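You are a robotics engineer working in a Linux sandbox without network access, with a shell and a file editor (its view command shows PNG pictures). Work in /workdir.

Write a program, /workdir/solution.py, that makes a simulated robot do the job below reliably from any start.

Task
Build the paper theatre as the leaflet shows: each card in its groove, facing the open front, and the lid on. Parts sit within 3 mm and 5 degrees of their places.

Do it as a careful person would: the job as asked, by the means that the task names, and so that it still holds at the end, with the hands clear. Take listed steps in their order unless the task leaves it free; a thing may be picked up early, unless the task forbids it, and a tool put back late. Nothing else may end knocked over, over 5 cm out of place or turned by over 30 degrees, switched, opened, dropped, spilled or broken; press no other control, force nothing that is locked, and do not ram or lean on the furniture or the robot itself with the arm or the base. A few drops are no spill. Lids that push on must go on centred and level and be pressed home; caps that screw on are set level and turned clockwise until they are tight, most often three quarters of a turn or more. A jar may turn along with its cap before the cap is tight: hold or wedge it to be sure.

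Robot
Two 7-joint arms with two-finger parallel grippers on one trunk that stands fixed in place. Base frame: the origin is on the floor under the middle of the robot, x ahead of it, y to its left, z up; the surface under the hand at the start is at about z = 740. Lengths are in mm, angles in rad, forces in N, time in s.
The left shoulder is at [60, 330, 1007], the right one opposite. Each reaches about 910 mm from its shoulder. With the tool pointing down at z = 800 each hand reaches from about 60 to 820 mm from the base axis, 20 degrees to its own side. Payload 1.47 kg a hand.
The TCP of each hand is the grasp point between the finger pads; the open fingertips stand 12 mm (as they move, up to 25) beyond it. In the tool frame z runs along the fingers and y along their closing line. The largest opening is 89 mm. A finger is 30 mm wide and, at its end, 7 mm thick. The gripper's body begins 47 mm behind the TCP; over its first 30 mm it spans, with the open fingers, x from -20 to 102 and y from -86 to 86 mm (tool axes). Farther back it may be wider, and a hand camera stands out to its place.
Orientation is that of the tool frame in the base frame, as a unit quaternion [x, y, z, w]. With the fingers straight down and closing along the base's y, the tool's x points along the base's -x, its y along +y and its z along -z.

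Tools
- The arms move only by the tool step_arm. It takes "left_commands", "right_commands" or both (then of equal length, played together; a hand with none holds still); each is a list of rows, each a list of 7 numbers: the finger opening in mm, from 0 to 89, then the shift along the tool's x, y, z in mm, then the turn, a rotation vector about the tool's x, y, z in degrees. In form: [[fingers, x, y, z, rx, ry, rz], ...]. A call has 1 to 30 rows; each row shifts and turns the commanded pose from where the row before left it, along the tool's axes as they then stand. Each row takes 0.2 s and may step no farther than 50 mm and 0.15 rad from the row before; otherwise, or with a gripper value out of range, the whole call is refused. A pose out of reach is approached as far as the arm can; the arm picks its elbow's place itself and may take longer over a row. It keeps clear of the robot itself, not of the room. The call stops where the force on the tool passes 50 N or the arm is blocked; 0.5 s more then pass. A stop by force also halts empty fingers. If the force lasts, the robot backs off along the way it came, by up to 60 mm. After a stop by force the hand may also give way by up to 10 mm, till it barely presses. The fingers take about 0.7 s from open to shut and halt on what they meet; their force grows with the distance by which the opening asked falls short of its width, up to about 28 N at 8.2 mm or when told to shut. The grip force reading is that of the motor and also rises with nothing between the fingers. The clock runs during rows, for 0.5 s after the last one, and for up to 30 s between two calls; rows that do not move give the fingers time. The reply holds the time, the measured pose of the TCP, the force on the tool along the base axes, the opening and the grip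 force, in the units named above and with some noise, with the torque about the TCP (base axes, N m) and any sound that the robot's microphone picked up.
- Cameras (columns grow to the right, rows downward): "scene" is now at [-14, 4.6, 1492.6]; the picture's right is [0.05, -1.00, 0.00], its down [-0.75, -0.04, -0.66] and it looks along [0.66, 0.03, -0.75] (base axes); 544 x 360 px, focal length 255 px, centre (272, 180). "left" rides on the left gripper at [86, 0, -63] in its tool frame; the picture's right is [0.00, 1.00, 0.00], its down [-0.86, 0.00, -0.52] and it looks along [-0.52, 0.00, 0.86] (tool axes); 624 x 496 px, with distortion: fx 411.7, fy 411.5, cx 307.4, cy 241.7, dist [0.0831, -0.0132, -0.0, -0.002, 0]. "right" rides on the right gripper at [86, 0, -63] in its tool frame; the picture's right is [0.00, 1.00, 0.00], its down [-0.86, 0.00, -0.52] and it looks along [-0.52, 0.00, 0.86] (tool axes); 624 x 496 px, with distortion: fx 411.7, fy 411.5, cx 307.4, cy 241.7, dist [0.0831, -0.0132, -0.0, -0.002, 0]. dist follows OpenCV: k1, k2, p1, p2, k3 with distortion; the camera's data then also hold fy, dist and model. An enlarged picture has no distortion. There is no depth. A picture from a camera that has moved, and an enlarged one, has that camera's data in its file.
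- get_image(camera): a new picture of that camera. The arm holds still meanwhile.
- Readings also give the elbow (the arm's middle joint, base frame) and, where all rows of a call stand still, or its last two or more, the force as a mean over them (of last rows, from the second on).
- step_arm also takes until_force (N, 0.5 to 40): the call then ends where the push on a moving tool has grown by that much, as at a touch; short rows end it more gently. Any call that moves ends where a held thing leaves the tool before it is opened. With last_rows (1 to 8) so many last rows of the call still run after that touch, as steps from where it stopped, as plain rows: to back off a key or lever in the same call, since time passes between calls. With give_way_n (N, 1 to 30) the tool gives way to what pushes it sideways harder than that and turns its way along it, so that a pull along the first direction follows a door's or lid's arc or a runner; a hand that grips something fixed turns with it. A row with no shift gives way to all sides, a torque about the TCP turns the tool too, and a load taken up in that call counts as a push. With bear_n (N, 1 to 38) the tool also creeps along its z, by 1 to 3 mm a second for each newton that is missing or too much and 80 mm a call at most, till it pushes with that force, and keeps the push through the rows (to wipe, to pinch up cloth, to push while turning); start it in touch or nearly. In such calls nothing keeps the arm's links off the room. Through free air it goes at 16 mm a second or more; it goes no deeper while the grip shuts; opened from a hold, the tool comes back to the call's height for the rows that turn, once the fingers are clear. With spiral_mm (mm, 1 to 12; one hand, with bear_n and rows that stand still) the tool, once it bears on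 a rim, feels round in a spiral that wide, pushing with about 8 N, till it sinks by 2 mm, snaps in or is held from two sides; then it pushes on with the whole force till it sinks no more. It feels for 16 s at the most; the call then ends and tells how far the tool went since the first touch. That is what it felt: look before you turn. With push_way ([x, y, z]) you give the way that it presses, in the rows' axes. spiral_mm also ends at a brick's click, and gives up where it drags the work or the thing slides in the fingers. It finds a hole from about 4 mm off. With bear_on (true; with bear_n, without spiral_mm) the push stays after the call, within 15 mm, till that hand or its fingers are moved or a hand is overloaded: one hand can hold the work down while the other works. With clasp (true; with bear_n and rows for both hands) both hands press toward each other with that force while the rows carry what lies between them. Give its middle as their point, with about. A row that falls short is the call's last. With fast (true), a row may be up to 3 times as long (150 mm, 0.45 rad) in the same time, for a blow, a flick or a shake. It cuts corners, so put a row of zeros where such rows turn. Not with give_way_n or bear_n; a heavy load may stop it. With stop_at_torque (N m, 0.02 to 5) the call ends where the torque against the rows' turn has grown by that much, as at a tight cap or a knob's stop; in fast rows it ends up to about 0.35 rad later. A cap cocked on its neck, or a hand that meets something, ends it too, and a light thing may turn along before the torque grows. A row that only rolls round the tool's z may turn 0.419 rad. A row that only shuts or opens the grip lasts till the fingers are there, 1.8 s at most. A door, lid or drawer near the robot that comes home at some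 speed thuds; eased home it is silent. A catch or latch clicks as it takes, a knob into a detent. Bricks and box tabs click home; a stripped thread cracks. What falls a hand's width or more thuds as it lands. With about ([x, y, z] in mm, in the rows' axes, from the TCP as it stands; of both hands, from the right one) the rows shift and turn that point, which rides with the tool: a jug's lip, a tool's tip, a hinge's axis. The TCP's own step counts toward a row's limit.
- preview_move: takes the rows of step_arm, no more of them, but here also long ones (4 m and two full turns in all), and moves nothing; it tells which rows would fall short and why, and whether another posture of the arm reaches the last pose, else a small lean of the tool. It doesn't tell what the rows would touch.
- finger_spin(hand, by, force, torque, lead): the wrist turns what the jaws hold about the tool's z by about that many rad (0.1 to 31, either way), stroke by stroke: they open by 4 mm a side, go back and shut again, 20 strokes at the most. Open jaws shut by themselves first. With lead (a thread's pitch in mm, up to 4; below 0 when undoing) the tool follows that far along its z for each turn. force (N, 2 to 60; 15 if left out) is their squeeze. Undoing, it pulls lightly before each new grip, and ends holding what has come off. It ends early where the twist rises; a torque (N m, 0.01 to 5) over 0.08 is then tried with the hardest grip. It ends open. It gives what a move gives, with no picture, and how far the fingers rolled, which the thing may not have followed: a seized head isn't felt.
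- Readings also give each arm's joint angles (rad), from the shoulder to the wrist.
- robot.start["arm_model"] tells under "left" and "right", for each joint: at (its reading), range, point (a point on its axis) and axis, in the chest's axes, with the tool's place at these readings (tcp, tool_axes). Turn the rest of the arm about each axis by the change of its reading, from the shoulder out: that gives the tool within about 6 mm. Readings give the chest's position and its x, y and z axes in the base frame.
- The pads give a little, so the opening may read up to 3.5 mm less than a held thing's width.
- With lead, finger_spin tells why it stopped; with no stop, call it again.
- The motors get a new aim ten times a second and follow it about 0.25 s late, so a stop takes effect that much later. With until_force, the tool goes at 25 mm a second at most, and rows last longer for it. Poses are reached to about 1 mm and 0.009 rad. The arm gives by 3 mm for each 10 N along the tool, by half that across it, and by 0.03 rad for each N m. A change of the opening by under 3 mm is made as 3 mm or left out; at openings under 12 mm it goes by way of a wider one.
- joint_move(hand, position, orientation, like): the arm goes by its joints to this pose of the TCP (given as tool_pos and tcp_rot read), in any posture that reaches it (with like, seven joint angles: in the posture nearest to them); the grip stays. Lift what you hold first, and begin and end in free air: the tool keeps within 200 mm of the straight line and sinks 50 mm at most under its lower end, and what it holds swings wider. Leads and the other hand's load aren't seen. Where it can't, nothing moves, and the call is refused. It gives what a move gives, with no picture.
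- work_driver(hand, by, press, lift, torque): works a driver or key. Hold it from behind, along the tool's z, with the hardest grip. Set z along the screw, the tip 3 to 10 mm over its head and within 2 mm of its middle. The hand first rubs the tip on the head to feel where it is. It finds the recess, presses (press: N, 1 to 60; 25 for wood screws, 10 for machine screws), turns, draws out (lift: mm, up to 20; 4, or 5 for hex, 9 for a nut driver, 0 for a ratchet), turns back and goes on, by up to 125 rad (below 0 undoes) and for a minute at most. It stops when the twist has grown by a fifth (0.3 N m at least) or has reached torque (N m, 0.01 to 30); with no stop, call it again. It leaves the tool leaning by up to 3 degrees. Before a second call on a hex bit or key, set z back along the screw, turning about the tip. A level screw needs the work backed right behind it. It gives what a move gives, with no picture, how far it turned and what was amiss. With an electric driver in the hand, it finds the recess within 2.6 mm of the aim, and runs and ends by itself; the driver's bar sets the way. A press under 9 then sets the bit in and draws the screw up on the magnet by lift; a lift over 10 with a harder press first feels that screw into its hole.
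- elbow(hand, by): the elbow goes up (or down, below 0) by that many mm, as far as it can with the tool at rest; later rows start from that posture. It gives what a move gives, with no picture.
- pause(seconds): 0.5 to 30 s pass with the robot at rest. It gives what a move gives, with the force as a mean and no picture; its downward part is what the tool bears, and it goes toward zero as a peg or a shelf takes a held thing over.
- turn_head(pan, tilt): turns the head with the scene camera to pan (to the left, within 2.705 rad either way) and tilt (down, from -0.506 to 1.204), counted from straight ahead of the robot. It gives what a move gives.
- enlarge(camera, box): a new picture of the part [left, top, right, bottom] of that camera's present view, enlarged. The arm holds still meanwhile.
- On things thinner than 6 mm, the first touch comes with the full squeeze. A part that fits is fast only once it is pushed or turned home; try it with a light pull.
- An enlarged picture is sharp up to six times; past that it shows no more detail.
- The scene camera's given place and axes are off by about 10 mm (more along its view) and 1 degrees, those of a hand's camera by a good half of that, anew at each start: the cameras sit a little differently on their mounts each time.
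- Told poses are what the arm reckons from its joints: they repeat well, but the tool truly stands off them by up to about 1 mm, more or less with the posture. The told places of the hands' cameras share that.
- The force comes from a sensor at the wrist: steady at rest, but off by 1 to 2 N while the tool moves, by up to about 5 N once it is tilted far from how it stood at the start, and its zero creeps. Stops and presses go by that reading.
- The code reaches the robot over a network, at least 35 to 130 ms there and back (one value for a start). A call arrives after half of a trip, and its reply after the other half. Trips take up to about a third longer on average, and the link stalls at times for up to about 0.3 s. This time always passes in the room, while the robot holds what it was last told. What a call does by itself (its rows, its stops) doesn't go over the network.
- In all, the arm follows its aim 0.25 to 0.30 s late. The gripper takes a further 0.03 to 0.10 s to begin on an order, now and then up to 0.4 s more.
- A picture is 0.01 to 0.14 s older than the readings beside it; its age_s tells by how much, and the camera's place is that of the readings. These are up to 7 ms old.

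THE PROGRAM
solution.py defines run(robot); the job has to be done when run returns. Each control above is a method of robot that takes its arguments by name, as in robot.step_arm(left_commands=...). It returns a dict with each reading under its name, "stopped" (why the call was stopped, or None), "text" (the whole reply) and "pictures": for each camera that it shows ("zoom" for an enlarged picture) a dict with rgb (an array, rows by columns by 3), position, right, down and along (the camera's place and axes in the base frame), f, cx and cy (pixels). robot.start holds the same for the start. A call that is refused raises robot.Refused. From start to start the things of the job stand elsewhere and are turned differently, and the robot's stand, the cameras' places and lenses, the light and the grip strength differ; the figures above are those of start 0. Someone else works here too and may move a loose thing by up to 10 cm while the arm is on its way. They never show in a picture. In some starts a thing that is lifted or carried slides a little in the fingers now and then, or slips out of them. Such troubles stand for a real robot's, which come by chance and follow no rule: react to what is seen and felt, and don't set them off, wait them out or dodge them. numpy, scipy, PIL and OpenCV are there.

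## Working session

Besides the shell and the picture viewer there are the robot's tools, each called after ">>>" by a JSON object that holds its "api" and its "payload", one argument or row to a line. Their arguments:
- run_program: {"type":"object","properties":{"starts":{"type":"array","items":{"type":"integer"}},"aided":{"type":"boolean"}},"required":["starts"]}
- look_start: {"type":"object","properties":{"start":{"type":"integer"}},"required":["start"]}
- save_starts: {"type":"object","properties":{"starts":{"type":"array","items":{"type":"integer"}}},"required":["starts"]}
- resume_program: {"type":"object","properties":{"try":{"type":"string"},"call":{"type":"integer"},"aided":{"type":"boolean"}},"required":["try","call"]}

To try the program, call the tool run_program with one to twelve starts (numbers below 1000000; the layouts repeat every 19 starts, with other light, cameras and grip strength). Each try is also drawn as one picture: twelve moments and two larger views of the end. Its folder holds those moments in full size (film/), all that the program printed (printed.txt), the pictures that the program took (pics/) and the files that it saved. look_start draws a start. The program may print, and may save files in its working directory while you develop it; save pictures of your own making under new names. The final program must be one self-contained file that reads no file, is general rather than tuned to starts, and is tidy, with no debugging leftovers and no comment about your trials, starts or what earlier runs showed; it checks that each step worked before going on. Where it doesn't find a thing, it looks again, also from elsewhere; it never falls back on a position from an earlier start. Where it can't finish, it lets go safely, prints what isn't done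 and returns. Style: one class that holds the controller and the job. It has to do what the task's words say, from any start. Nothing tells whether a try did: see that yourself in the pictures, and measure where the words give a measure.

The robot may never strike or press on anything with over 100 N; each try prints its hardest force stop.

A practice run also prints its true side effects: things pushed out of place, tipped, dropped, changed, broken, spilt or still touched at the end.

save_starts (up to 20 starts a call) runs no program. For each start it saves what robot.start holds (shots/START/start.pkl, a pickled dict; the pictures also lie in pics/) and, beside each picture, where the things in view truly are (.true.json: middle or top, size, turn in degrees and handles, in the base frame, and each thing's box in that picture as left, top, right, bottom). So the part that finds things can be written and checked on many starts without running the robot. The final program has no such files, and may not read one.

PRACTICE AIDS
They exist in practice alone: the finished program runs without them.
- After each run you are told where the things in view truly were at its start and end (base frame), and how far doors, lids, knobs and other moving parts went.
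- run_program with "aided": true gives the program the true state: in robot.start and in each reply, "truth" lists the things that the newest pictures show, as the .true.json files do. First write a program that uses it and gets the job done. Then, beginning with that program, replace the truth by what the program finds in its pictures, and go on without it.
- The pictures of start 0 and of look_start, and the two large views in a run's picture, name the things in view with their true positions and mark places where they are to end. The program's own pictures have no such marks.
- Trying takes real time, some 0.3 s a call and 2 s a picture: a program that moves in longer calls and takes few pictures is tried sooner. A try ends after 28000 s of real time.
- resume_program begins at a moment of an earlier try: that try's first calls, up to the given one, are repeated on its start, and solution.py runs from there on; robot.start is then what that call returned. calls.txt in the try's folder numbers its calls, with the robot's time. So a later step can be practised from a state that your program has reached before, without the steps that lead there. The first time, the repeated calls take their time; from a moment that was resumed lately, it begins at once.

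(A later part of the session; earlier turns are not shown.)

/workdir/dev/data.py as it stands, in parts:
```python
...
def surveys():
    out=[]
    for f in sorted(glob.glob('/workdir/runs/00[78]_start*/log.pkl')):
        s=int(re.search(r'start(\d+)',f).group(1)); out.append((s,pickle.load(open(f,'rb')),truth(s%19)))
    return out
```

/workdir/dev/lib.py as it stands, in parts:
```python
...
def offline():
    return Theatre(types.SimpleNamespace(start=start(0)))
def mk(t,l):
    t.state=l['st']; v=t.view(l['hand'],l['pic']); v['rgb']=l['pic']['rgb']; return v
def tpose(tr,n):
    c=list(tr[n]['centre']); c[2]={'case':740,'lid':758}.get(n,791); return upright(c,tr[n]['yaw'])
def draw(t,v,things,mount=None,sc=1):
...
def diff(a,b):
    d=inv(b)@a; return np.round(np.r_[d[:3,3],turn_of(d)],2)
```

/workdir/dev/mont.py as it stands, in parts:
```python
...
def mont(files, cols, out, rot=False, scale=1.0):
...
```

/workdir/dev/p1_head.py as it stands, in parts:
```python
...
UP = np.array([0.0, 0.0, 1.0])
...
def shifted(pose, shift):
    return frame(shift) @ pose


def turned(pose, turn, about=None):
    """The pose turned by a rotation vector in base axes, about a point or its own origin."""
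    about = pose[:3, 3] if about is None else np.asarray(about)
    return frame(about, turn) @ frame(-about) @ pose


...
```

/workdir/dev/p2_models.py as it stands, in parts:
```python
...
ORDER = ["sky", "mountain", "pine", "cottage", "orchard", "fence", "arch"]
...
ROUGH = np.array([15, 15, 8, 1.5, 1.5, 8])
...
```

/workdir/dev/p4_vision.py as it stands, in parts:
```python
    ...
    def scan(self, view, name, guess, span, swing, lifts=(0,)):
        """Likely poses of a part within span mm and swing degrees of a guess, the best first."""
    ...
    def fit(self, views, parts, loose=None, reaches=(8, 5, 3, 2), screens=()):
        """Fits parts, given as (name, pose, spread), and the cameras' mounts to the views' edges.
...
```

```bash
cd /workdir/dev; ls; wc -l p1_head.py p2_models.py p3_ctrl.py p4_vision.py; cat p1_head.py p2_models.py
```

```text
base.py
col.py
data.py
dims.py
e2.py
e3.py
e4.py
e5.py
lib.py
m.png
m2.png
mont.py
p1_head.py
p2_models.py
p3_ctrl.py
p4_vision.py
t1.py
truth.py
vis0.py
   56 p1_head.py
  192 p2_models.py
  117 p3_ctrl.py
  141 p4_vision.py
  506 total
"""Builds the paper theatre: seven cards into their grooves, back to front, then the lid."""
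import cv2
import numpy as np
from scipy.spatial.transform import Rotation

SIDE = {"left": 1, "right": -1}
UP = np.array([0.0, 0.0, 1.0])
TABLE = 740.0
OPEN = 89.0


def frame(position=(0, 0, 0), turn=(0, 0, 0)):
    """A pose as a 4 x 4 matrix, from a position and a rotation vector in degrees."""
    pose = np.eye(4)
    pose[:3, :3] = Rotation.from_rotvec(np.radians(turn)).as_matrix()
    pose[:3, 3] = position
    return pose


def upright(position, yaw):
    return frame(position, (0, 0, yaw))


def pointing_down(position, yaw):
    return upright(position, yaw) @ frame(turn=(0, 180, 0))


def turn_of(pose):
    return np.degrees(Rotation.from_matrix(pose[:3, :3]).as_rotvec())


def yaw_of(pose):
    return np.degrees(np.arctan2(-pose[0, 1], pose[1, 1]))


def wrap(angle):
    return (angle + 180.0) % 360.0 - 180.0


def carry(pose, points):
    return np.asarray(points, float) @ pose[:3, :3].T + pose[:3, 3]


def shifted(pose, shift):
    return frame(shift) @ pose


def turned(pose, turn, about=None):
    """The pose turned by a rotation vector in base axes, about a point or its own origin."""
    about = pose[:3, 3] if about is None else np.asarray(about)
    return frame(about, turn) @ frame(-about) @ pose


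inv = np.linalg.inv
norm = np.linalg.norm

# The kit, in mm. Every part's x runs along its width, y to its back and z up.
# The case's origin is under its middle, a card's in its middle, the lid's on its top face.
ORDER = ["sky", "mountain", "pine", "cottage", "orchard", "fence", "arch"]
CASE_X, CASE_Y, CASE_Z = 68.6, 55.95, 102.7
WALL_X, WALL_Y, RIB_X, FLOOR = 60.85, 50.1, 56.15, 12.0
GROOVES = [42.0 - 15.0 * i for i in range(7)]
CARD = np.array([60.0, 0.75, 45.0])
LID_X, LID_Y, LID_PLATE, LID_HEIGHT, KNOB = 72.5, 59.7, 4.0, 12.0, 22.0
PAPER_X, PAPER_Y = 66.5, 53.7
ROSES = [(-50, 31), (10, 42), (-21, -15), (-46, -27), (-6, -33), (23, -23), (22, -38),
         (44, -34), (51, -15)]
BOARD, STAND = 6.0, 12.0
FINGERTIP = 25.0

# Colours as (log red/green, log blue/green).
COLOURS = {"sky": (-0.31, 0.55), "mountain": (0.32, 0.55), "pine": (-0.85, -0.01),
           "cottage": (1.2, 0.23), "orchard": (-0.51, -0.45), "fence": (0.2, -1.07),
           "rose": (1.05, 0.2), "wood": (0.15, -0.27)}

# How far a pose may be off, in its own axes: three shifts in mm and three turns in degrees.
FIXED = np.full(6, 1e-3)
STANDING = np.array([15, 15, 0.3, 0.05, 0.05, 8])
ROUGH = np.array([15, 15, 8, 1.5, 1.5, 8])
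UNKNOWN_MOUNT = np.array([6, 6, 8, 0.8, 0.8, 0.8])
KNOWN_MOUNT = np.array([0.3, 0.3, 0.3, 0.05, 0.05, 0.05])


def line(start, end, count):
    return np.linspace(start, end, 2 * count + 1)[1::2]


def edge_model(edges, **rest):
    """Samples edges given as (start, end, samples, way to the side with more of the tone)."""
    points = np.vstack([line(a, b, count) for a, b, count, _ in edges])
    counts = [edge[2] for edge in edges]
    along = np.repeat([np.subtract(b, a) / norm(np.subtract(b, a)) for a, b, _, _ in edges], counts, 0)
    toward = np.repeat([np.zeros(3) if edge[3] is None else edge[3] for edge in edges], counts, 0)
    return {"points": points, "along": along, "toward": toward, "channels": np.eye(3), **rest}


def case_model():
    x, y, z = CASE_X, CASE_Y, CASE_Z
    edges = [((-x, y, z), (x, y, z), 14, None), ((-WALL_X, WALL_Y, z), (WALL_X, WALL_Y, z), 14, None),
             ((-x, y, 0), (x, y, 0), 10, None), ((-x, -y, 0), (x, -y, 0), 10, None),
             ((-RIB_X, -y, FLOOR), (RIB_X, -y, FLOOR), 8, None),
             ((-RIB_X, WALL_Y, FLOOR), (RIB_X, WALL_Y, FLOOR), 6, None)]
    boxes = [((-x, WALL_Y, 0), (x, y, z)), ((-x, -y, 0), (x, y, FLOOR))]
    fine, rib_top, taper = [], z - 0.8, z - 6.0
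    for s in (-1, 1):
        edges += [((s * x, -y, z), (s * x, y, z), 14, None), ((s * x, -y, 0), (s * x, y, 0), 10, None),
                  ((s * WALL_X, -y, z), (s * WALL_X, WALL_Y, z), 14, None),
                  ((s * x, -y, 0), (s * x, -y, z), 10, None), ((s * x, y, 0), (s * x, y, z), 10, None),
                  ((s * RIB_X, -y, FLOOR), (s * RIB_X, -y, taper), 8, None),
                  ((s * x, -y, z), (s * WALL_X, -y, z), 2, None)]
        boxes += [np.sort([(s * WALL_X, -y, 0), (s * x, y, z)], 0),
                  np.sort([(s * RIB_X, -y, 0), (s * x, y, taper)], 0)]
        for groove in GROOVES:
            for e in (-1, 1):
                slot, mouth = groove + 1.23 * e, groove + 3.26 * e
                edges.append(((s * RIB_X, slot, FLOOR), (s * RIB_X, slot, taper), 3, (0, e, 0)))
                fine.append(((s * RIB_X, mouth, rib_top), (s * WALL_X, mouth, rib_top), 1, (0, e, 0)))
            if groove != GROOVES[-1]:
                fine.append(((s * RIB_X, groove - 4, rib_top), (s * RIB_X, groove - 11, rib_top), 1, None))
    model = edge_model(edges + fine, boxes=boxes, tone="light")
    model["bold"] = np.abs(model["toward"]).sum(1) == 0
    return model


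def card_model(name):
    edges, faces = [], []
    for axis, count in ((0, 14), (1, 1), (2, 12)):
        along, first, second = np.roll(np.eye(3), -axis, 0)
        for a, b in ((-1, -1), (-1, 1), (1, -1), (1, 1)):
            out = a * first + b * second
            edges.append(((out - along) * CARD, (out + along) * CARD, count, -out))
            faces += [(a * first, b * second)] * count
    bars = [line((-58, 0, 39), (58, 0, 39), 10)]
    around = [line((-58, 0, 53), (58, 0, 53), 10)]
    for s in (-1, 1):
        bars += [line((s * 56, 0, -44), (s * 56, 0, 36), 8), line((s * 36, 0, -41), (s * 58, 0, -41), 2)]
        around += [line((s * 67, 0, -40), (s * 67, 0, 45), 8), line((s * 36, 0, -53), (s * 58, 0, -53), 2)]
    probes = [(name, np.vstack(bars), 1.0), (name, np.vstack(around), -0.7)]
    if name == "arch":
        window = np.vstack([line((-42, 0, z), (42, 0, z), 6) for z in (-15, 0, 15)])
        probes = [(name, np.vstack(bars), 1.3), (name, np.vstack(around), -0.65), (name, window, -0.65),
                  ("rose", np.array([(-46, 0, 32), (46, 0, 32)]), 0.4)]
    return edge_model(edges, boxes=[(-CARD, CARD)], tone=name, faces=np.array(faces), probes=probes)


def lid_model():
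    edges = []
    for s in (-1, 1):
        edges += [((s * PAPER_X, -PAPER_Y, 0), (s * PAPER_X, PAPER_Y, 0), 24, (s, 0, 0)),
                  ((-PAPER_X, s * PAPER_Y, 0), (PAPER_X, s * PAPER_Y, 0), 28, (0, s, 0))]
    roses = np.c_[ROSES, np.zeros(len(ROSES))]
    bare = np.array([(-25, 35, 0), (-25, 15, 0), (30, 20, 0), (50, 35, 0), (50, 12, 0), (-52, 2, 0)])
    rim = np.vstack([line(a, b, 5) for a, b, _, _ in edges])
    probes = [("rose", roses, 1.0), ("rose", bare, -1.0),
              ("wood", rim * 1.05, 0.3), ("wood", rim * 0.93, -0.3)]
    boxes = [((-LID_X, -LID_Y, -LID_HEIGHT), (LID_X, LID_Y, 0)), ((-12, -12, 0), (12, 12, KNOB + 1))]
    return edge_model(edges, boxes=boxes, tone="warm", probes=probes,
                      channels=np.array([[1.0], [0.0], [-1.0]]))


def gripper_boxes(opening):
    half, tip = opening / 2, FINGERTIP - 12.0 * (opening / OPEN) ** 2
    boxes = [((-40, -45, -200), (40, 45, -47))]
    for s in (-1, 1):
        boxes += [np.sort([(-17, s * half, -50), (17, s * (half + 9), tip + 1)], 0),
                  np.sort([(-17, s * half, -50), (17, s * (half + 18), tip - 14)], 0),
                  np.sort([(-19, s * half, -60), (19, s * (half + 30), tip - 40)], 0)]
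    return boxes


def project(view, points):
    """Pixels of points given in the camera's frame."""
    depth = np.maximum(points[..., 2], 1.0)
    x, y = points[..., 0] / depth, points[..., 1] / depth
    k1, k2, p1, p2, k3 = view["dist"]
    r = np.minimum(x * x + y * y, 2.0)
    gain = 1 + r * (k1 + r * (k2 + r * k3))
    bent = [x * gain + 2 * p1 * x * y + p2 * (r + 2 * x * x), y * gain + p1 * (r + 2 * y * y) + 2 * p2 * x * y]
    return np.stack(bent, -1) * view["focal"] + view["centre"]


def sample(image, pixels):
    grid = pixels.reshape(len(pixels), -1, 2).astype(np.float32)
    values = cv2.remap(image, grid, None, cv2.INTER_LINEAR)
    return values.reshape(pixels.shape[:-1] + image.shape[2:])


def hidden(points, eye, boxes):
    """Which points the boxes hide from the eye."""
    rays = (eye - points)[:, None] + 1e-9
    boxes = np.asarray(boxes, float)
    low = (boxes[:, 0] + 0.25 - points[:, None]) / rays
    high = (boxes[:, 1] - 0.25 - points[:, None]) / rays
    enter, leave = np.minimum(low, high).max(2), np.maximum(low, high).min(2)
    return ((enter < leave) & (leave > 0) & (enter < 1)).any(1)


def tone(view, name):
    """A picture of how much each pixel has of a colour or quality."""
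    if name not in view["tones"]:
        image = view["image"]
        logs = np.log(image + 8)
        red, blue = logs[..., 0] - logs[..., 1], logs[..., 2] - logs[..., 1]
        if name == "light":
            result = logs[..., 1]
        elif name == "warm":
            result = (image[..., 0] - image[..., 2]) / 100
        elif name == "arch":
            bright = np.clip((logs[..., 1] - np.median(logs[..., 1]) + 0.6) / 0.9, 0, 1)
            result = bright * np.clip(2.4 - np.hypot(red, blue) / 0.11, 0, 1)
        else:
            size = norm(COLOURS[name])
            a, b = np.array(COLOURS[name]) / size
            depth, off = (red * a + blue * b) / size, red * b - blue * a
            result = np.clip(depth / 0.3 - 1.2, 0, 1) * np.exp(-(off / 0.24) ** 4)
        view["tones"][name] = result.astype(np.float32)
    return view["tones"][name]


def edge_field(view, blur):
    """Strength and doubled direction of the edges between wooden surfaces and their ground."""
    light = tone(view, "light")
    dx, dy = (cv2.Sobel(light, cv2.CV_32F, *order) / 8 for order in ((1, 0), (0, 1)))
    power = cv2.GaussianBlur(dx * dx + dy * dy, (0, 0), 1.0) + 0.015 ** 2
    field = np.dstack([dx * dx - dy * dy, 2 * dx * dy]) / power[..., None]
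    wooden = cv2.dilate(cv2.GaussianBlur(tone(view, "wood"), (0, 0), 1.5), np.ones((5, 5)))
    return cv2.GaussianBlur(field * wooden[..., None], (0, 0), blur) * blur ** 0.5


def find_edges(view, model, pixels, normals, polarity, reach):
    """Offset along each normal to the likeliest edge within reach, and that edge's weight."""
    steps = np.arange(-reach - 2, reach + 2.01, 0.5)
    tangents = normals[:, ::-1] * (1, -1)
    grid = (pixels[:, None, None] + steps[:, None, None] * normals[:, None, None]
            + np.linspace(-2.5, 2.5, 5)[:, None] * tangents[:, None, None])
    profile = sample(view["image"], grid).mean(2) @ model["channels"]
    slope = norm(profile[:, 2:] - profile[:, :-2], axis=2)[:, 1:-1]
    shade = sample(tone(view, model["tone"]), grid).mean(2)
    agrees = ((shade[:, 4:] - shade[:, :-4]) * polarity[:, None] > 0.02) | (polarity == 0)[:, None]
    steps, middle = steps[3:-3], slope[:, 1:-1]
    peak = (middle >= slope[:, :-2]) & (middle > slope[:, 2:]) & agrees[:, 1:-1] & (middle > 2)
    score = peak * np.minimum(middle, 10 + 0.15 * middle) * np.exp(-1.5 * (steps / reach) ** 2)
    rows, best = np.arange(len(pixels)), score.argmax(1)
    before, top, after = (slope[rows, best + i] for i in range(3))
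    offset = steps[best] + 0.25 * (before - after) / np.minimum(before - 2 * top + after, -1e-6)
    found = score.max(1) > 0
    return np.where(found, offset, 0.0), found * np.minimum(top / 8, 1)
```

```bash
cd /workdir/dev; cat p3_ctrl.py p4_vision.py
```

```text
class Theatre:
    def __init__(self, robot):
        self.robot = robot
        self.state = robot.start
        self.opening = {hand: OPEN for hand in SIDE}
        self.arm = {hand: self.measure_arm(hand) for hand in SIDE}
        self.mount = {camera: np.eye(4) for camera in ("scene", *SIDE)}
        self.models = {"case": case_model(), "lid": lid_model(), **{name: card_model(name) for name in ORDER}}
        self.overview = None

    # ------------------------------------------------------------------ arms

    def measure_arm(self, hand):
        """Shoulder, greatest stretch, and the wrist's place behind and beside the tool."""
        model = self.robot.start["arm_model"][hand]
        points, axis = np.array(model["point"]), np.array(model["axis"][6])
        wrist = points[5] - model["tcp"]
        return {"shoulder": points[1] + self.robot.start["chest position"],
                "stretch": norm(points[3] - points[1]) + norm(points[4] - points[3]),
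                "behind": abs(wrist @ axis), "beside": norm(np.cross(wrist, axis))}

    def tool(self, hand):
        pose = frame(self.state[hand + "_tool_pos"])
        pose[:3, :3] = Rotation.from_quat(self.state[hand + "_tcp_rot"]).as_matrix()
        return pose

    def spare_reach(self, hand, pose):
        arm = self.arm[hand]
        line = carry(pose, (0, 0, -arm["behind"])) - arm["shoulder"]
        across = norm(np.cross(line, pose[:3, 2])) - arm["beside"]
        return arm["stretch"] - 13.0 - np.hypot(line @ pose[:3, 2], across)

    def leaned(self, hand, pose, outward=None):
        """The pose with the wrist leaned toward the shoulder just as far as reach asks."""
        if outward is None:
            outward = pose[:3, 3] - self.arm[hand]["shoulder"]
        axis = np.cross(outward, UP)
        for lean in np.arange(0.0, 45.0, 0.5):
            trial = turned(pose, axis / norm(axis) * lean)
            if self.spare_reach(hand, trial) >= 0:
                return trial
        raise RuntimeError(f"a place is out of the {hand} arm's reach")

    def split(self, hand, pose):
        """Position, tilt, yaw and wrist roll; the yaw is counted on through the roll's range."""
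        axis = np.cross(-UP, pose[:3, 2])
        tilt = axis / max(norm(axis), 1e-9) * np.degrees(np.arccos(np.clip(-pose[2, 2], -1, 1)))
        line = pose[:3, 3] - self.arm[hand]["shoulder"]
        bearing = np.degrees(np.arctan2(line[1], line[0]))
        roll = wrap(yaw_of(turned(pose, -tilt)) - bearing - 180.0)
        return np.r_[pose[:3, 3], tilt, bearing + 180.0 + roll], roll

    def rows(self, hand, poses, step):
        """Rows of step_arm that lead through the poses."""
        last = self.tool(hand)
        start, roll = self.split(hand, last)
        joint = SIDE[hand] * np.degrees(self.state[hand + "_joint angles"][6])
        start[6] += 360.0 * round((joint - roll) / 360.0)
        rows = []
        for pose in poses:
            end = self.split(hand, pose)[0]
            way = end - start
            count = int(np.ceil(max(norm(way[:3]) / step, (norm(way[3:6]) + abs(way[6])) / 8.0, 1)))
            for i in range(1, count + 1):
                at = start + way * i / count
                here = turned(pointing_down(at[:3], at[6]), at[3:6])
                change = inv(last) @ here
                rows.append([self.opening[hand], *change[:3, 3], *turn_of(change)])
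                last = here
            start = end
        return rows

    def play(self, hand, rows, **options):
        for first in range(0, len(rows), 30):
            part = [[float(value) for value in row] for row in rows[first:first + 30]]
            self.state = self.robot.step_arm(**{hand + "_commands": part}, **options)
            if self.state["stopped"]:
                return False
        return True

    def still(self, hand, count=2):
        return [[self.opening[hand], 0, 0, 0, 0, 0, 0]] * count

    def move(self, hand, *poses, step=40.0, until=None):
        """Goes through the poses; False where a touch or a loss ended the move early."""
        options = {"until_force": until} if until else {}
        if not self.play(hand, self.rows(hand, poses, step) + self.still(hand), **options):
            self.rest()
            return False
        miss = inv(poses[-1]) @ self.tool(hand)
        if norm(miss[:3, 3]) > 8 or norm(turn_of(miss)) > 3:
            raise RuntimeError(f"the {hand} arm fell short of its aim")
        return True

    def rest(self, seconds=0.5):
        self.state = self.robot.pause(seconds=seconds)

    def grip(self, hand, opening):
        self.opening[hand] = opening
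        self.play(hand, self.still(hand, 4))
        return self.state[hand + "_finger_gap"]

    def parking(self, hand):
        return pointing_down((540, 500 * SIDE[hand], TABLE + 290), 90 * SIDE[hand])

    def unfold(self, hand):
        """From any posture to the parking place, with the elbow up and the wrist mid-range."""
        pose = self.parking(hand)
        try:
            self.state = self.robot.joint_move(
                hand=hand, position=pose[:3, 3].tolist(),
                orientation=Rotation.from_matrix(pose[:3, :3]).as_quat().tolist(),
                like=[-0.25, 0.15, -0.1, 1.75, 0.0, 1.25, -1.9])
        except self.robot.Refused:
            pass
        self.move(hand, pose)

    # --------------------------------------------------------------- cameras

    def view(self, camera, picture):
        told = frame(picture["position"])
        axes = np.column_stack([picture[axis] for axis in ("right", "down", "along")])
        told[:3, :3] = Rotation.from_matrix(axes).as_matrix()
        return {"camera": camera, "told": told, "tones": {},
                "image": cv2.GaussianBlur(picture["rgb"].astype(np.float32), (0, 0), 0.7),
                "focal": np.array([picture["f"], picture.get("fy", picture["f"])]),
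                "centre": np.array([picture["cx"], picture["cy"]]) - 0.5,
                "dist": picture.get("dist", np.zeros(5)),
                "grippers": [(self.tool(hand), gripper_boxes(self.state[hand + "_finger_gap"]))
                             for hand in SIDE]}

    def look(self, camera):
        return self.view(camera, self.robot.get_image(camera=camera)["pictures"][camera])

    def eye(self, view):
        return view["told"] @ self.mount[view["camera"]]

    def zoom(self, point, width):
        """The scene camera's enlarged view of a field that wide around a point."""
        local = carry(inv(self.eye(self.overview)), point)
        size = np.array(self.overview["image"].shape[1::-1])
        half = size / size[0] * min(width / 2 * self.overview["focal"][0] / local[2], size[0] / 2)
        middle = np.clip(project(self.overview, local), half, size - half)
        box = [int(round(value)) for value in (*(middle - half), *(middle + half))]
        return self.view("scene", self.robot.enlarge(camera="scene", box=box)["pictures"]["zoom"])

    def scan_grid(self, view, model, guess, span, step, turns, lifts):
        """Scores a grid of level shifts and turns of a pose; the best place for each turn."""
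        seen = inv(self.eye(view))
        blur = max(0.45 * step * view["focal"][0] / norm(carry(seen, guess[:3, 3])), 1.0)
        line_up = np.arange(-span, span + 0.01, step)
        shifts = np.stack(np.meshgrid(line_up, line_up, lifts), -1).reshape(-1, 3)
        moved = (shifts @ seen[:3, :3].T).astype(np.float32)[:, None]
        probes = model.get("probes")
        maps = ([cv2.GaussianBlur(tone(view, name), (0, 0), blur) for name, _, _ in probes]
                if probes else edge_field(view, blur))
        results = []
        for turn in turns:
            pose = turned(guess, UP * turn)
            local = seen @ pose
            if probes:
                score = sum(weight * sample(image, project(view, carry(local, points) + moved)).mean(1)
                            for image, (_, points, weight) in zip(maps, probes))
            else:
                shown = ~hidden(model["points"], inv(local)[:3, 3], model["boxes"])
                chosen = np.flatnonzero(shown & (model["bold"] | (blur < 2.5)))[::2]
                points = carry(local, model["points"][chosen])
                way = project(view, points + model["along"][chosen] @ local[:3, :3].T) - project(view, points)
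                angle = 2 * np.arctan2(way[:, 1], way[:, 0])
                wanted = -np.column_stack([np.cos(angle), np.sin(angle)])
                score = (sample(maps, project(view, points + moved)) * wanted).sum(2).mean(1)
            results.append((score.max(), shifted(pose, shifts[score.argmax()])))
        return results

    def scan(self, view, name, guess, span, swing, lifts=(0,)):
        """Likely poses of a part within span mm and swing degrees of a guess, the best first."""
        model = self.models[name]
        step = 8.0 if span > 60 else 4.0
        turns = np.arange(-swing, swing + 0.01, 7.5 if swing > 30 else 5.0)
        coarse = self.scan_grid(view, model, guess, span, step, turns, lifts)
        picked = []
        for _, pose in sorted(coarse, key=lambda result: -result[0]):
            if len(picked) < 4 and all(abs(wrap(yaw_of(pose) - yaw_of(other))) > 20
                                       or norm(pose[:3, 3] - other[:3, 3]) > 20 for other in picked):
                picked.append(pose)
        fine = [max(self.scan_grid(view, model, pose, step + 2, 2.0, np.arange(-6, 6.1, 2), (0,)),
                    key=lambda result: result[0]) for pose in picked]
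        return sorted(fine, key=lambda result: -result[0])

    def match(self, view, eye, name, pose, solids, reach):
        """Pairs the part's edge samples that should be in sight with edges in the picture."""
        model, local = self.models[name], inv(eye) @ pose
        points = model["points"]
        pixels = project(view, carry(local, points))
        shown = ((pixels > reach + 4) & (pixels < np.array(view["image"].shape[1::-1]) - reach - 5)).all(1)
        if "faces" in model:
            facing = np.einsum("nfk,nk->nf", model["faces"], inv(local)[:3, 3] - points) > 0
            shown &= facing[:, 0] != facing[:, 1]
        for solid, boxes in solids + view["grippers"]:
            shown &= ~hidden(carry(inv(solid) @ pose, points), carry(inv(solid), eye[:3, 3]), boxes)
        if not shown.any():
            return None
        points, pixels = points[shown], pixels[shown]
        normals = (project(view, carry(local, points + model["along"][shown])) - pixels)[:, ::-1] * (-1, 1)
        normals /= norm(normals, axis=1, keepdims=True)
        toward = project(view, carry(local, points + model["toward"][shown])) - pixels
        offset, weight = find_edges(view, model, pixels, normals, np.sign((toward * normals).sum(1)), reach)
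        return points, pixels + offset[:, None] * normals, normals, weight

    def fit(self, views, parts, loose=None, reaches=(8, 5, 3, 2), screens=()):
        """Fits parts, given as (name, pose, spread), and the cameras' mounts to the views' edges.

        Gives the poses, the share of each part's edges that were found, and the mounts.
        Screens are further (name, pose) that only hide things; loose is the mounts' spread.
        """
        cameras = sorted({view["camera"] for view in views})
        origins = [pose for _, pose, _ in parts] + [self.mount[camera] for camera in cameras]
        spread = np.concatenate([spread for _, _, spread in parts]
                                + [(loose or {}).get(camera, FIXED) for camera in cameras])
        change = np.zeros(len(spread))

        def placed(values):
            return [origin @ frame(v[:3], v[3:]) for origin, v in zip(origins, values.reshape(-1, 6))]

        def eye_of(view, poses):
            return view["told"] @ poses[len(parts) + cameras.index(view["camera"])]

        def misses(values):
            poses = placed(values)
            return np.concatenate([
                ((project(view, carry(inv(eye_of(view, poses)) @ poses[i], points)) - pixels) * normals).sum(1)
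                for view, i, (points, pixels, normals, _) in pairs])

        for reach in reaches:
            poses = placed(change)
            things = [(part[0], pose) for part, pose in zip(parts, poses)] + list(screens)
            solids = [(pose, self.models[name]["boxes"]) for name, pose in things]
            pairs = [(view, i, self.match(view, eye_of(view, poses), part[0], poses[i], solids, reach))
                     for view in views for i, part in enumerate(parts)]
            pairs = [pair for pair in pairs if pair[2] is not None]
            if not pairs:
                return origins[:len(parts)], [0.0] * len(parts), self.mount
            strength = np.concatenate([pair[2][3] for pair in pairs])
            miss = misses(change)
            slopes = np.column_stack([(misses(change + nudge) - miss) / 0.01
                                      for nudge in np.eye(len(change)) * 0.01])
            step = np.zeros(len(change))
            for scale in (0.5 * reach, 0.35 * reach, 0.25 * reach, 0.25 * reach):
                weight = strength / (1 + ((miss + slopes @ step) / scale) ** 2) ** 2 / 0.5
                step = -np.linalg.solve(slopes.T @ (slopes * weight[:, None]) + np.diag(spread ** -2.0),
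                                        slopes.T @ (miss * weight) + change / spread ** 2)
            change += step
        good = (np.abs(misses(change)) < 1.2) & (strength > 0)
        owner = np.concatenate([np.full(len(pair[2][3]), pair[1]) for pair in pairs])
        shares = [good[owner == i].sum() / max((owner == i).sum(), 20) for i in range(len(parts))]
        poses = placed(change)
        return poses[:len(parts)], shares, {**self.mount, **dict(zip(cameras, poses[len(parts):]))}
```

```bash
cd /workdir/dev; cat lib.py data.py truth.py mont.py t1.py e5.py; ls ../runs
```

```text
import pickle, types, time
exec(''.join(open('/workdir/dev/'+f).read() for f in ['p1_head.py','p2_models.py','p3_ctrl.py','p4_vision.py']))
from truth import start, truth
from mont import mont
def offline():
    return Theatre(types.SimpleNamespace(start=start(0)))
def mk(t,l):
    t.state=l['st']; v=t.view(l['hand'],l['pic']); v['rgb']=l['pic']['rgb']; return v
def tpose(tr,n):
    c=list(tr[n]['centre']); c[2]={'case':740,'lid':758}.get(n,791); return upright(c,tr[n]['yaw'])
def draw(t,v,things,mount=None,sc=1):
    eye=v['told']@(mount or t.mount)[v['camera']]
    im=cv2.resize(np.ascontiguousarray(v['image'][:,:,::-1]).astype(np.uint8),None,fx=sc,fy=sc,interpolation=cv2.INTER_CUBIC)
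    solids=[(p,t.models[n]['boxes']) for n,p in things]
    for n,p in things:
        m=t.match(v,eye,n,p,solids,2)
        if m is None: continue
        px=project(v,carry(inv(eye)@p,m[0])); good=(np.abs(((px-m[1])*m[2]).sum(1))<1.2)&(m[3]>0)
        for q,nn,g in zip((px+.5)*sc-.5,m[2],good):
            d=nn[::-1]*(1,-1)*2*sc
            cv2.line(im,tuple(np.round((q-d)*16).astype(int)),tuple(np.round((q+d)*16).astype(int)),(0,255,0) if g else (0,0,255),1,cv2.LINE_AA,4)
    return im
def diff(a,b):
    d=inv(b)@a; return np.round(np.r_[d[:3,3],turn_of(d)],2)
import pickle, glob, re, numpy as np
from truth import truth
def surveys():
    out=[]
    for f in sorted(glob.glob('/workdir/runs/00[78]_start*/log.pkl')):
        s=int(re.search(r'start(\d+)',f).group(1)); out.append((s,pickle.load(open(f,'rb')),truth(s%19)))
    return out
import json, pickle, numpy as np
def truth(s):
    th={}
    for c in ['scene','left','right']:
        for t in json.load(open(f'/workdir/shots/{s}/pics/000_{c}.true.json'))['things']:
            n=t['name'].replace(' card','').replace('paper theatre parts ','').replace('theatre ','')
            if n=='board': n+= 'L' if t['centre'][1]>50 else 'R'
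            th[n]=t
    return th
def start(s): return pickle.load(open(f'/workdir/shots/{s}/start.pkl','rb'))
import sys, cv2, numpy as np
def mont(files, cols, out, rot=False, scale=1.0):
    ims=[cv2.imread(f) if isinstance(f,str) else f for f in files]
    if rot: ims=[i[::-1,::-1] for i in ims]
    h=max(i.shape[0] for i in ims); w=max(i.shape[1] for i in ims)
    ims=[cv2.copyMakeBorder(i,0,h-i.shape[0],0,w-i.shape[1],cv2.BORDER_CONSTANT) for i in ims]
    while len(ims)%cols: ims.append(ims[0]*0)
    m=np.vstack([np.hstack(ims[i:i+cols]) for i in range(0,len(ims),cols)])
    if scale!=1: m=cv2.resize(m,None,fx=scale,fy=scale,interpolation=cv2.INTER_AREA if scale<1 else cv2.INTER_CUBIC)
    cv2.imwrite(out,m)
if __name__=='__main__':
    a=sys.argv[1:]
    rot='-r' in a
    if rot: a.remove('-r')
    sc=1.0
    if '-s' in a:
        i=a.index('-s'); sc=float(a[i+1]); del a[i:i+2]
    mont(a[1:],int(a[0]),'/workdir/dev/m.png',rot,sc)
from lib import *; from data import surveys
import sys
t=offline()
for s,log,tr in surveys():
    out=[]; t0=time.time()
    tiles=[mk(t,l) for l in log[1:4]]
    for n in ['case','lid']+ORDER:
        P=tpose(tr,n); res=[]
        for v,y in zip(tiles,(420,80,-260)):
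            res+=[(sc,p,v) for sc,p in t.scan(v,n,upright((640,y,P[2,3]),-90),240,180 if n in('case','lid') else 45)]
        res.sort(key=lambda r:-r[0])
        sc,p,v=res[0]
        wrong=[r[0] for r in res if norm(r[1][:3,3]-p[:3,3])>40 or (n in('case','lid') and abs(wrap(yaw_of(r[1])-yaw_of(p)))>30)]
        (q,),(sh,),_=t.fit([v],[(n,p,ROUGH)],reaches=(4,3,2))
        out.append(f"{n[:3]} {sc:.2f}/{max(wrong,default=0):.2f} s{sh:.2f} {norm(p[:2,3]-P[:2,3]):.0f}mm {wrap(yaw_of(p)-yaw_of(P)):.0f}")
    print(s,' | '.join(out),f'{time.time()-t0:.0f}s',flush=True)

import pickle
def run(robot):
    t = Theatre(robot); log = []
    tr = {x['name'].split()[-1] if 'theatre' in x['name'] else x['name'].split()[0]: x for x in robot.start['truth']}
    def rec(tag, cam, r):
        log.append(dict(tag=tag, hand=cam, pic=list(r['pictures'].values())[0], truth=r.get('truth'), st={k: v for k, v in t.state.items() if k not in ('pictures', 'truth', 'arm_model')}))
    for h in SIDE:
        t.unfold(h); print(h, t.state['t'], t.state[h + '_joint angles'], t.state[h + '_elbow'])
    t.state = robot.turn_head(pan=0.1, tilt=0.85)
    r = robot.get_image(camera='scene'); rec('over', 'scene', r); p = r['pictures']['scene']
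    for y in (420, 80, -260):
        q = np.array([p['right'], p['down'], p['along']]) @ (np.array([640, y, 780]) - p['position'])
        u, v = p['cx'] + p['f'] * q[0] / q[2], p['cy'] + p['f'] * q[1] / q[2]
        rec('tile', 'scene', robot.enlarge(camera='scene', box=[int(u - 84), int(v - 55), int(u + 84), int(v + 56)]))
    for h, names in (('left', 'case mountain arch pine orchard'), ('right', 'sky cottage fence lid')):
        for n in names.split():
            x = tr[n]; c = np.array(x['centre']); F = upright(c, x['yaw'])
            if n == 'case':
                pose = pointing_down(c + [-20, 10, 150], 90)
            elif n == 'lid':
                pose = pointing_down(c + [0, 0, 130], -90)
            else:
                pose = pointing_down(carry(F, (0, -40, 115)), x['yaw'] + (180 if h == 'left' else 0))
            pose = t.leaned(h, pose)
            t.move(h, pose)
            print(n, np.round(t.split(h, pose)[0]), np.round(t.tool(h)[:3, 3] - pose[:3, 3], 1), t.state[h + '_joint angles'])
            rec(n, h, robot.get_image(camera=h))
        t.move(h, t.parking(h))
    pickle.dump(log, open('log.pkl', 'wb'))
002_start0
003_start0
004_start5
005_start5
006_start3
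007_start14
007_start7
008_start19
008_start20
008_start21
008_start22
008_start23
008_start24
008_start25
008_start27
008_start28
```

```bash
cd /workdir/dev; cat > t2.py <<'E'
from lib import *; from data import surveys
import sys
t=offline()
rng=np.random.default_rng(0)
ims=[]
for s,log,tr in surveys():
    out=[]; t0=time.time()
    for l in log[4:]:
        n=l['tag']; v=mk(t,l); P=tpose(tr,n)
        g=shifted(turned(P,UP*rng.uniform(-8,8)),(*rng.uniform(-30,30,2),0))
        res=t.scan(v,n,g,50,15,lifts=(-8,0,8))
        sc,p=res[0]
        scr=[(m,tpose(tr,m)) for m in ORDER if m!=n]
        (q,),(sh,),_=t.fit([v],[(n,p,ROUGH)],reaches=(10,6,4,2))
        d=diff(q,P)
        out.append(f"{n[:3]} {sc:.2f} s{sh:.2f} {d[0]:.0f},{d[1]:.0f},{d[2]:.0f}/{d[3]:.1f},{d[4]:.1f},{d[5]:.1f}")
        if s==int(sys.argv[1]): ims.append(draw(t,v,[(n,q)]))
    print(s,' | '.join(out),f'{time.time()-t0:.0f}s',flush=True)
mont(ims,3,'m.png')
E
python3 t2.py 21
```

```text
14 cas 0.60 s0.93 -4,4,-6/-0.3,-0.3,0.4 | mou 0.65 s0.89 -7,-1,-6/2.6,0.3,1.1 | arc 0.81 s0.91 -6,-1,-4/-1.0,0.2,1.0 | pin 0.60 s0.70 -7,-3,-7/1.8,-0.6,0.8 | orc 0.71 s0.91 -7,-2,-7/2.4,0.1,1.1 | sky 0.74 s0.81 -5,-4,-2/1.4,-0.1,0.3 | cot 0.63 s0.83 -4,-4,-2/1.5,-0.2,0.3 | fen 0.77 s0.83 -4,-5,-2/1.4,-0.1,0.3 | lid 1.29 s1.00 4,-4,-2/0.4,-0.2,0.4 1s
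7 cas 0.46 s0.96 -2,-3,4/0.2,0.4,-0.4 | mou 0.72 s0.93 1,-3,4/2.3,1.0,-0.4 | arc 0.67 s0.93 2,-3,5/-1.8,0.9,-0.4 | pin 0.78 s0.83 1,-3,4/1.5,0.5,-0.5 | orc 0.81 s0.89 0,-3,4/2.2,1.0,-0.4 | sky 0.79 s0.91 -0,-5,1/2.7,-0.8,-1.3 | cot 0.74 s0.83 -0,-5,1/2.1,-0.3,-1.1 | fen 0.71 s0.89 -1,-6,2/2.2,-0.4,-1.2 | lid 1.25 s1.00 -0,-6,1/0.4,0.1,-1.1 1s
19 cas 0.44 s0.97 8,-16,2/-0.3,-0.2,-0.2 | mou 0.80 s0.87 17,1,4/2.7,0.0,0.1 | arc 0.82 s0.93 17,1,4/-1.3,-0.0,0.1 | pin 0.79 s0.89 17,1,3/2.5,-0.1,0.1 | orc 0.81 s0.83 17,1,3/2.7,0.0,0.1 | sky 0.84 s0.83 -5,1,14/2.8,-0.8,-0.4 | cot 0.83 s0.83 -5,-0,13/1.7,-0.2,-0.2 | fen 0.81 s0.83 -5,0,14/2.7,-0.7,-0.3 | lid 1.25 s1.00 -5,-0,13/0.1,0.1,-0.2 1s
20 cas 0.66 s1.00 -2,-0,7/-0.6,0.4,0.1 | mou 0.76 s0.85 -1,2,8/2.7,1.4,0.1 | arc 0.68 s0.76 -3,7,-11/-3.5,0.2,-0.2 | pin 0.79 s0.83 -1,1,7/1.7,0.8,-0.0 | orc 0.82 s0.83 -1,2,7/2.5,1.4,0.2 | sky 0.70 s0.83 -3,-1,-4/2.0,0.1,-0.5 | cot 0.64 s0.80 -3,-1,-3/2.2,0.1,-0.4 | fen 0.73 s0.94 -4,-1,-0/2.8,-0.3,-0.5 | lid 1.28 s1.00 -2,-2,-3/0.4,0.3,-0.4 1s
21 cas 0.56 s0.98 0,-9,-9/0.1,-0.3,-0.5 | mou 0.60 s0.96 1,-8,-8/2.2,0.1,-0.3 | arc 0.60 s0.91 1,-8,-7/-1.8,0.2,-0.3 | pin 0.51 s0.94 2,-8,-9/2.1,0.1,-0.4 | orc 0.49 s0.91 1,-8,-9/2.2,0.3,-0.3 | sky 0.70 s0.80 -1,-4,-0/1.9,-0.3,-0.4 | cot 0.75 s0.83 -1,-4,-0/1.9,-0.3,-0.4 | fen 0.76 s0.93 -1,-4,1/2.6,-0.7,-0.5 | lid 1.29 s1.00 4,-1,-0/0.6,0.2,-0.4 1s
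22 cas 0.62 s0.95 4,-1,-2/-0.3,-0.4,1.0 | mou 0.77 s0.83 2,2,-2/2.6,0.2,0.9 | arc 0.71 s0.94 2,2,-1/-1.5,0.4,1.0 | pin 0.81 s0.83 3,1,-2/1.6,-0.3,0.8 | orc 0.79 s0.85 2,2,-2/2.4,0.2,0.9 | sky 0.73 s0.83 -0,5,-7/2.8,-0.6,-0.8 | cot 0.75 s0.83 -1,4,-8/1.7,0.0,-0.6 | fen 0.73 s0.89 -0,5,-6/2.6,-0.5,-0.7 | lid 1.22 s1.00 -1,4,-8/0.1,0.3,-0.6 1s
23 cas 0.40 s0.48 7,-9,-8/-0.5,0.1,0.1 | mou 0.77 s0.89 -2,3,-5/2.7,1.2,-0.3 | arc 0.72 s0.91 -1,3,-3/-1.3,1.2,-0.3 | pin 0.75 s0.81 -1,2,-5/1.8,0.6,-0.4 | orc 0.76 s0.91 -2,2,-6/2.5,1.1,-0.2 | sky 0.61 s0.89 -2,-2,-9/2.5,0.1,-0.7 | cot 0.55 s0.83 -2,-2,-8/1.9,0.5,-0.6 | fen 0.69 s0.89 -2,-2,-7/2.6,-0.0,-0.7 | lid 1.27 s1.00 -2,-2,-8/0.1,0.9,-0.5 1s
24 cas 0.38 s0.53 6,-3,-7/-0.4,1.1,-0.4 | mou 0.76 s0.89 -1,2,3/2.5,0.9,-0.5 | arc 0.58 s0.74 -2,3,3/0.5,1.8,-0.1 | pin 0.71 s0.83 -1,2,2/1.6,0.2,-0.6 | orc 0.81 s0.85 -1,2,2/2.4,0.8,-0.4 | sky 0.73 s0.89 10,-0,-10/3.0,-0.4,0.3 | cot 0.60 s0.81 8,-3,-9/2.1,0.4,0.7 | fen 0.63 s0.93 9,-2,-6/2.6,-0.1,0.5 | lid 1.22 s1.00 7,-4,-8/0.3,0.6,0.7 1s
25 cas 0.70 s0.98 7,4,-8/-0.1,-0.0,-0.6 | mou 0.67 s0.89 -8,-4,-9/2.4,0.6,0.6 | arc 0.66 s0.94 -7,-4,-6/-1.6,0.6,0.5 | pin 0.60 s0.83 -7,-4,-8/1.8,0.1,0.4 | orc 0.71 s0.89 -7,-4,-8/2.3,0.7,0.6 | sky 0.71 s0.80 7,-0,-12/1.5,-0.5,0.4 | cot 0.72 s0.83 7,-0,-13/1.4,-0.5,0.4 | fen 0.76 s0.89 8,-0,-11/2.2,-1.0,0.2 | lid 1.28 s1.00 8,-0,-13/-0.2,-0.3,0.4 1s
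27 cas 0.52 s0.97 5,-5,-2/-0.1,-0.3,0.4 | mou 0.78 s0.87 5,2,-1/2.9,0.3,1.1 | arc 0.70 s0.91 5,2,0/-1.1,0.2,1.1 | pin 0.78 s0.83 5,1,-1/1.9,-0.2,0.9 | orc 0.79 s0.87 5,2,-1/2.9,0.2,1.1 | sky 0.84 s0.83 -6,3,9/1.9,0.2,-0.1 | cot 0.74 s0.80 -5,4,9/3.0,-0.3,-0.3 | fen 0.82 s0.70 0,4,4/2.3,-1.6,-0.7 | lid 1.29 s1.00 -5,2,9/0.2,0.5,-0.0 1s
28 cas 0.40 s0.96 -4,4,-3/0.2,-0.2,0.1 | mou 0.67 s0.91 -5,-4,-3/2.5,0.7,0.5 | arc 0.67 s0.94 -4,-5,-1/-1.5,0.6,0.4 | pin 0.61 s0.81 -5,-4,-4/2.0,0.2,0.4 | orc 0.63 s0.91 -5,-4,-3/2.5,0.7,0.5 | sky 0.75 s0.81 6,-6,-8/1.6,-0.4,-0.5 | cot 0.66 s0.83 6,-6,-7/1.4,-0.2,-0.3 | fen 0.76 s0.91 6,-6,-6/2.0,-0.7,-0.5 | lid 1.26 s1.00 3,-8,-7/-0.5,0.3,-0.6 1s
```

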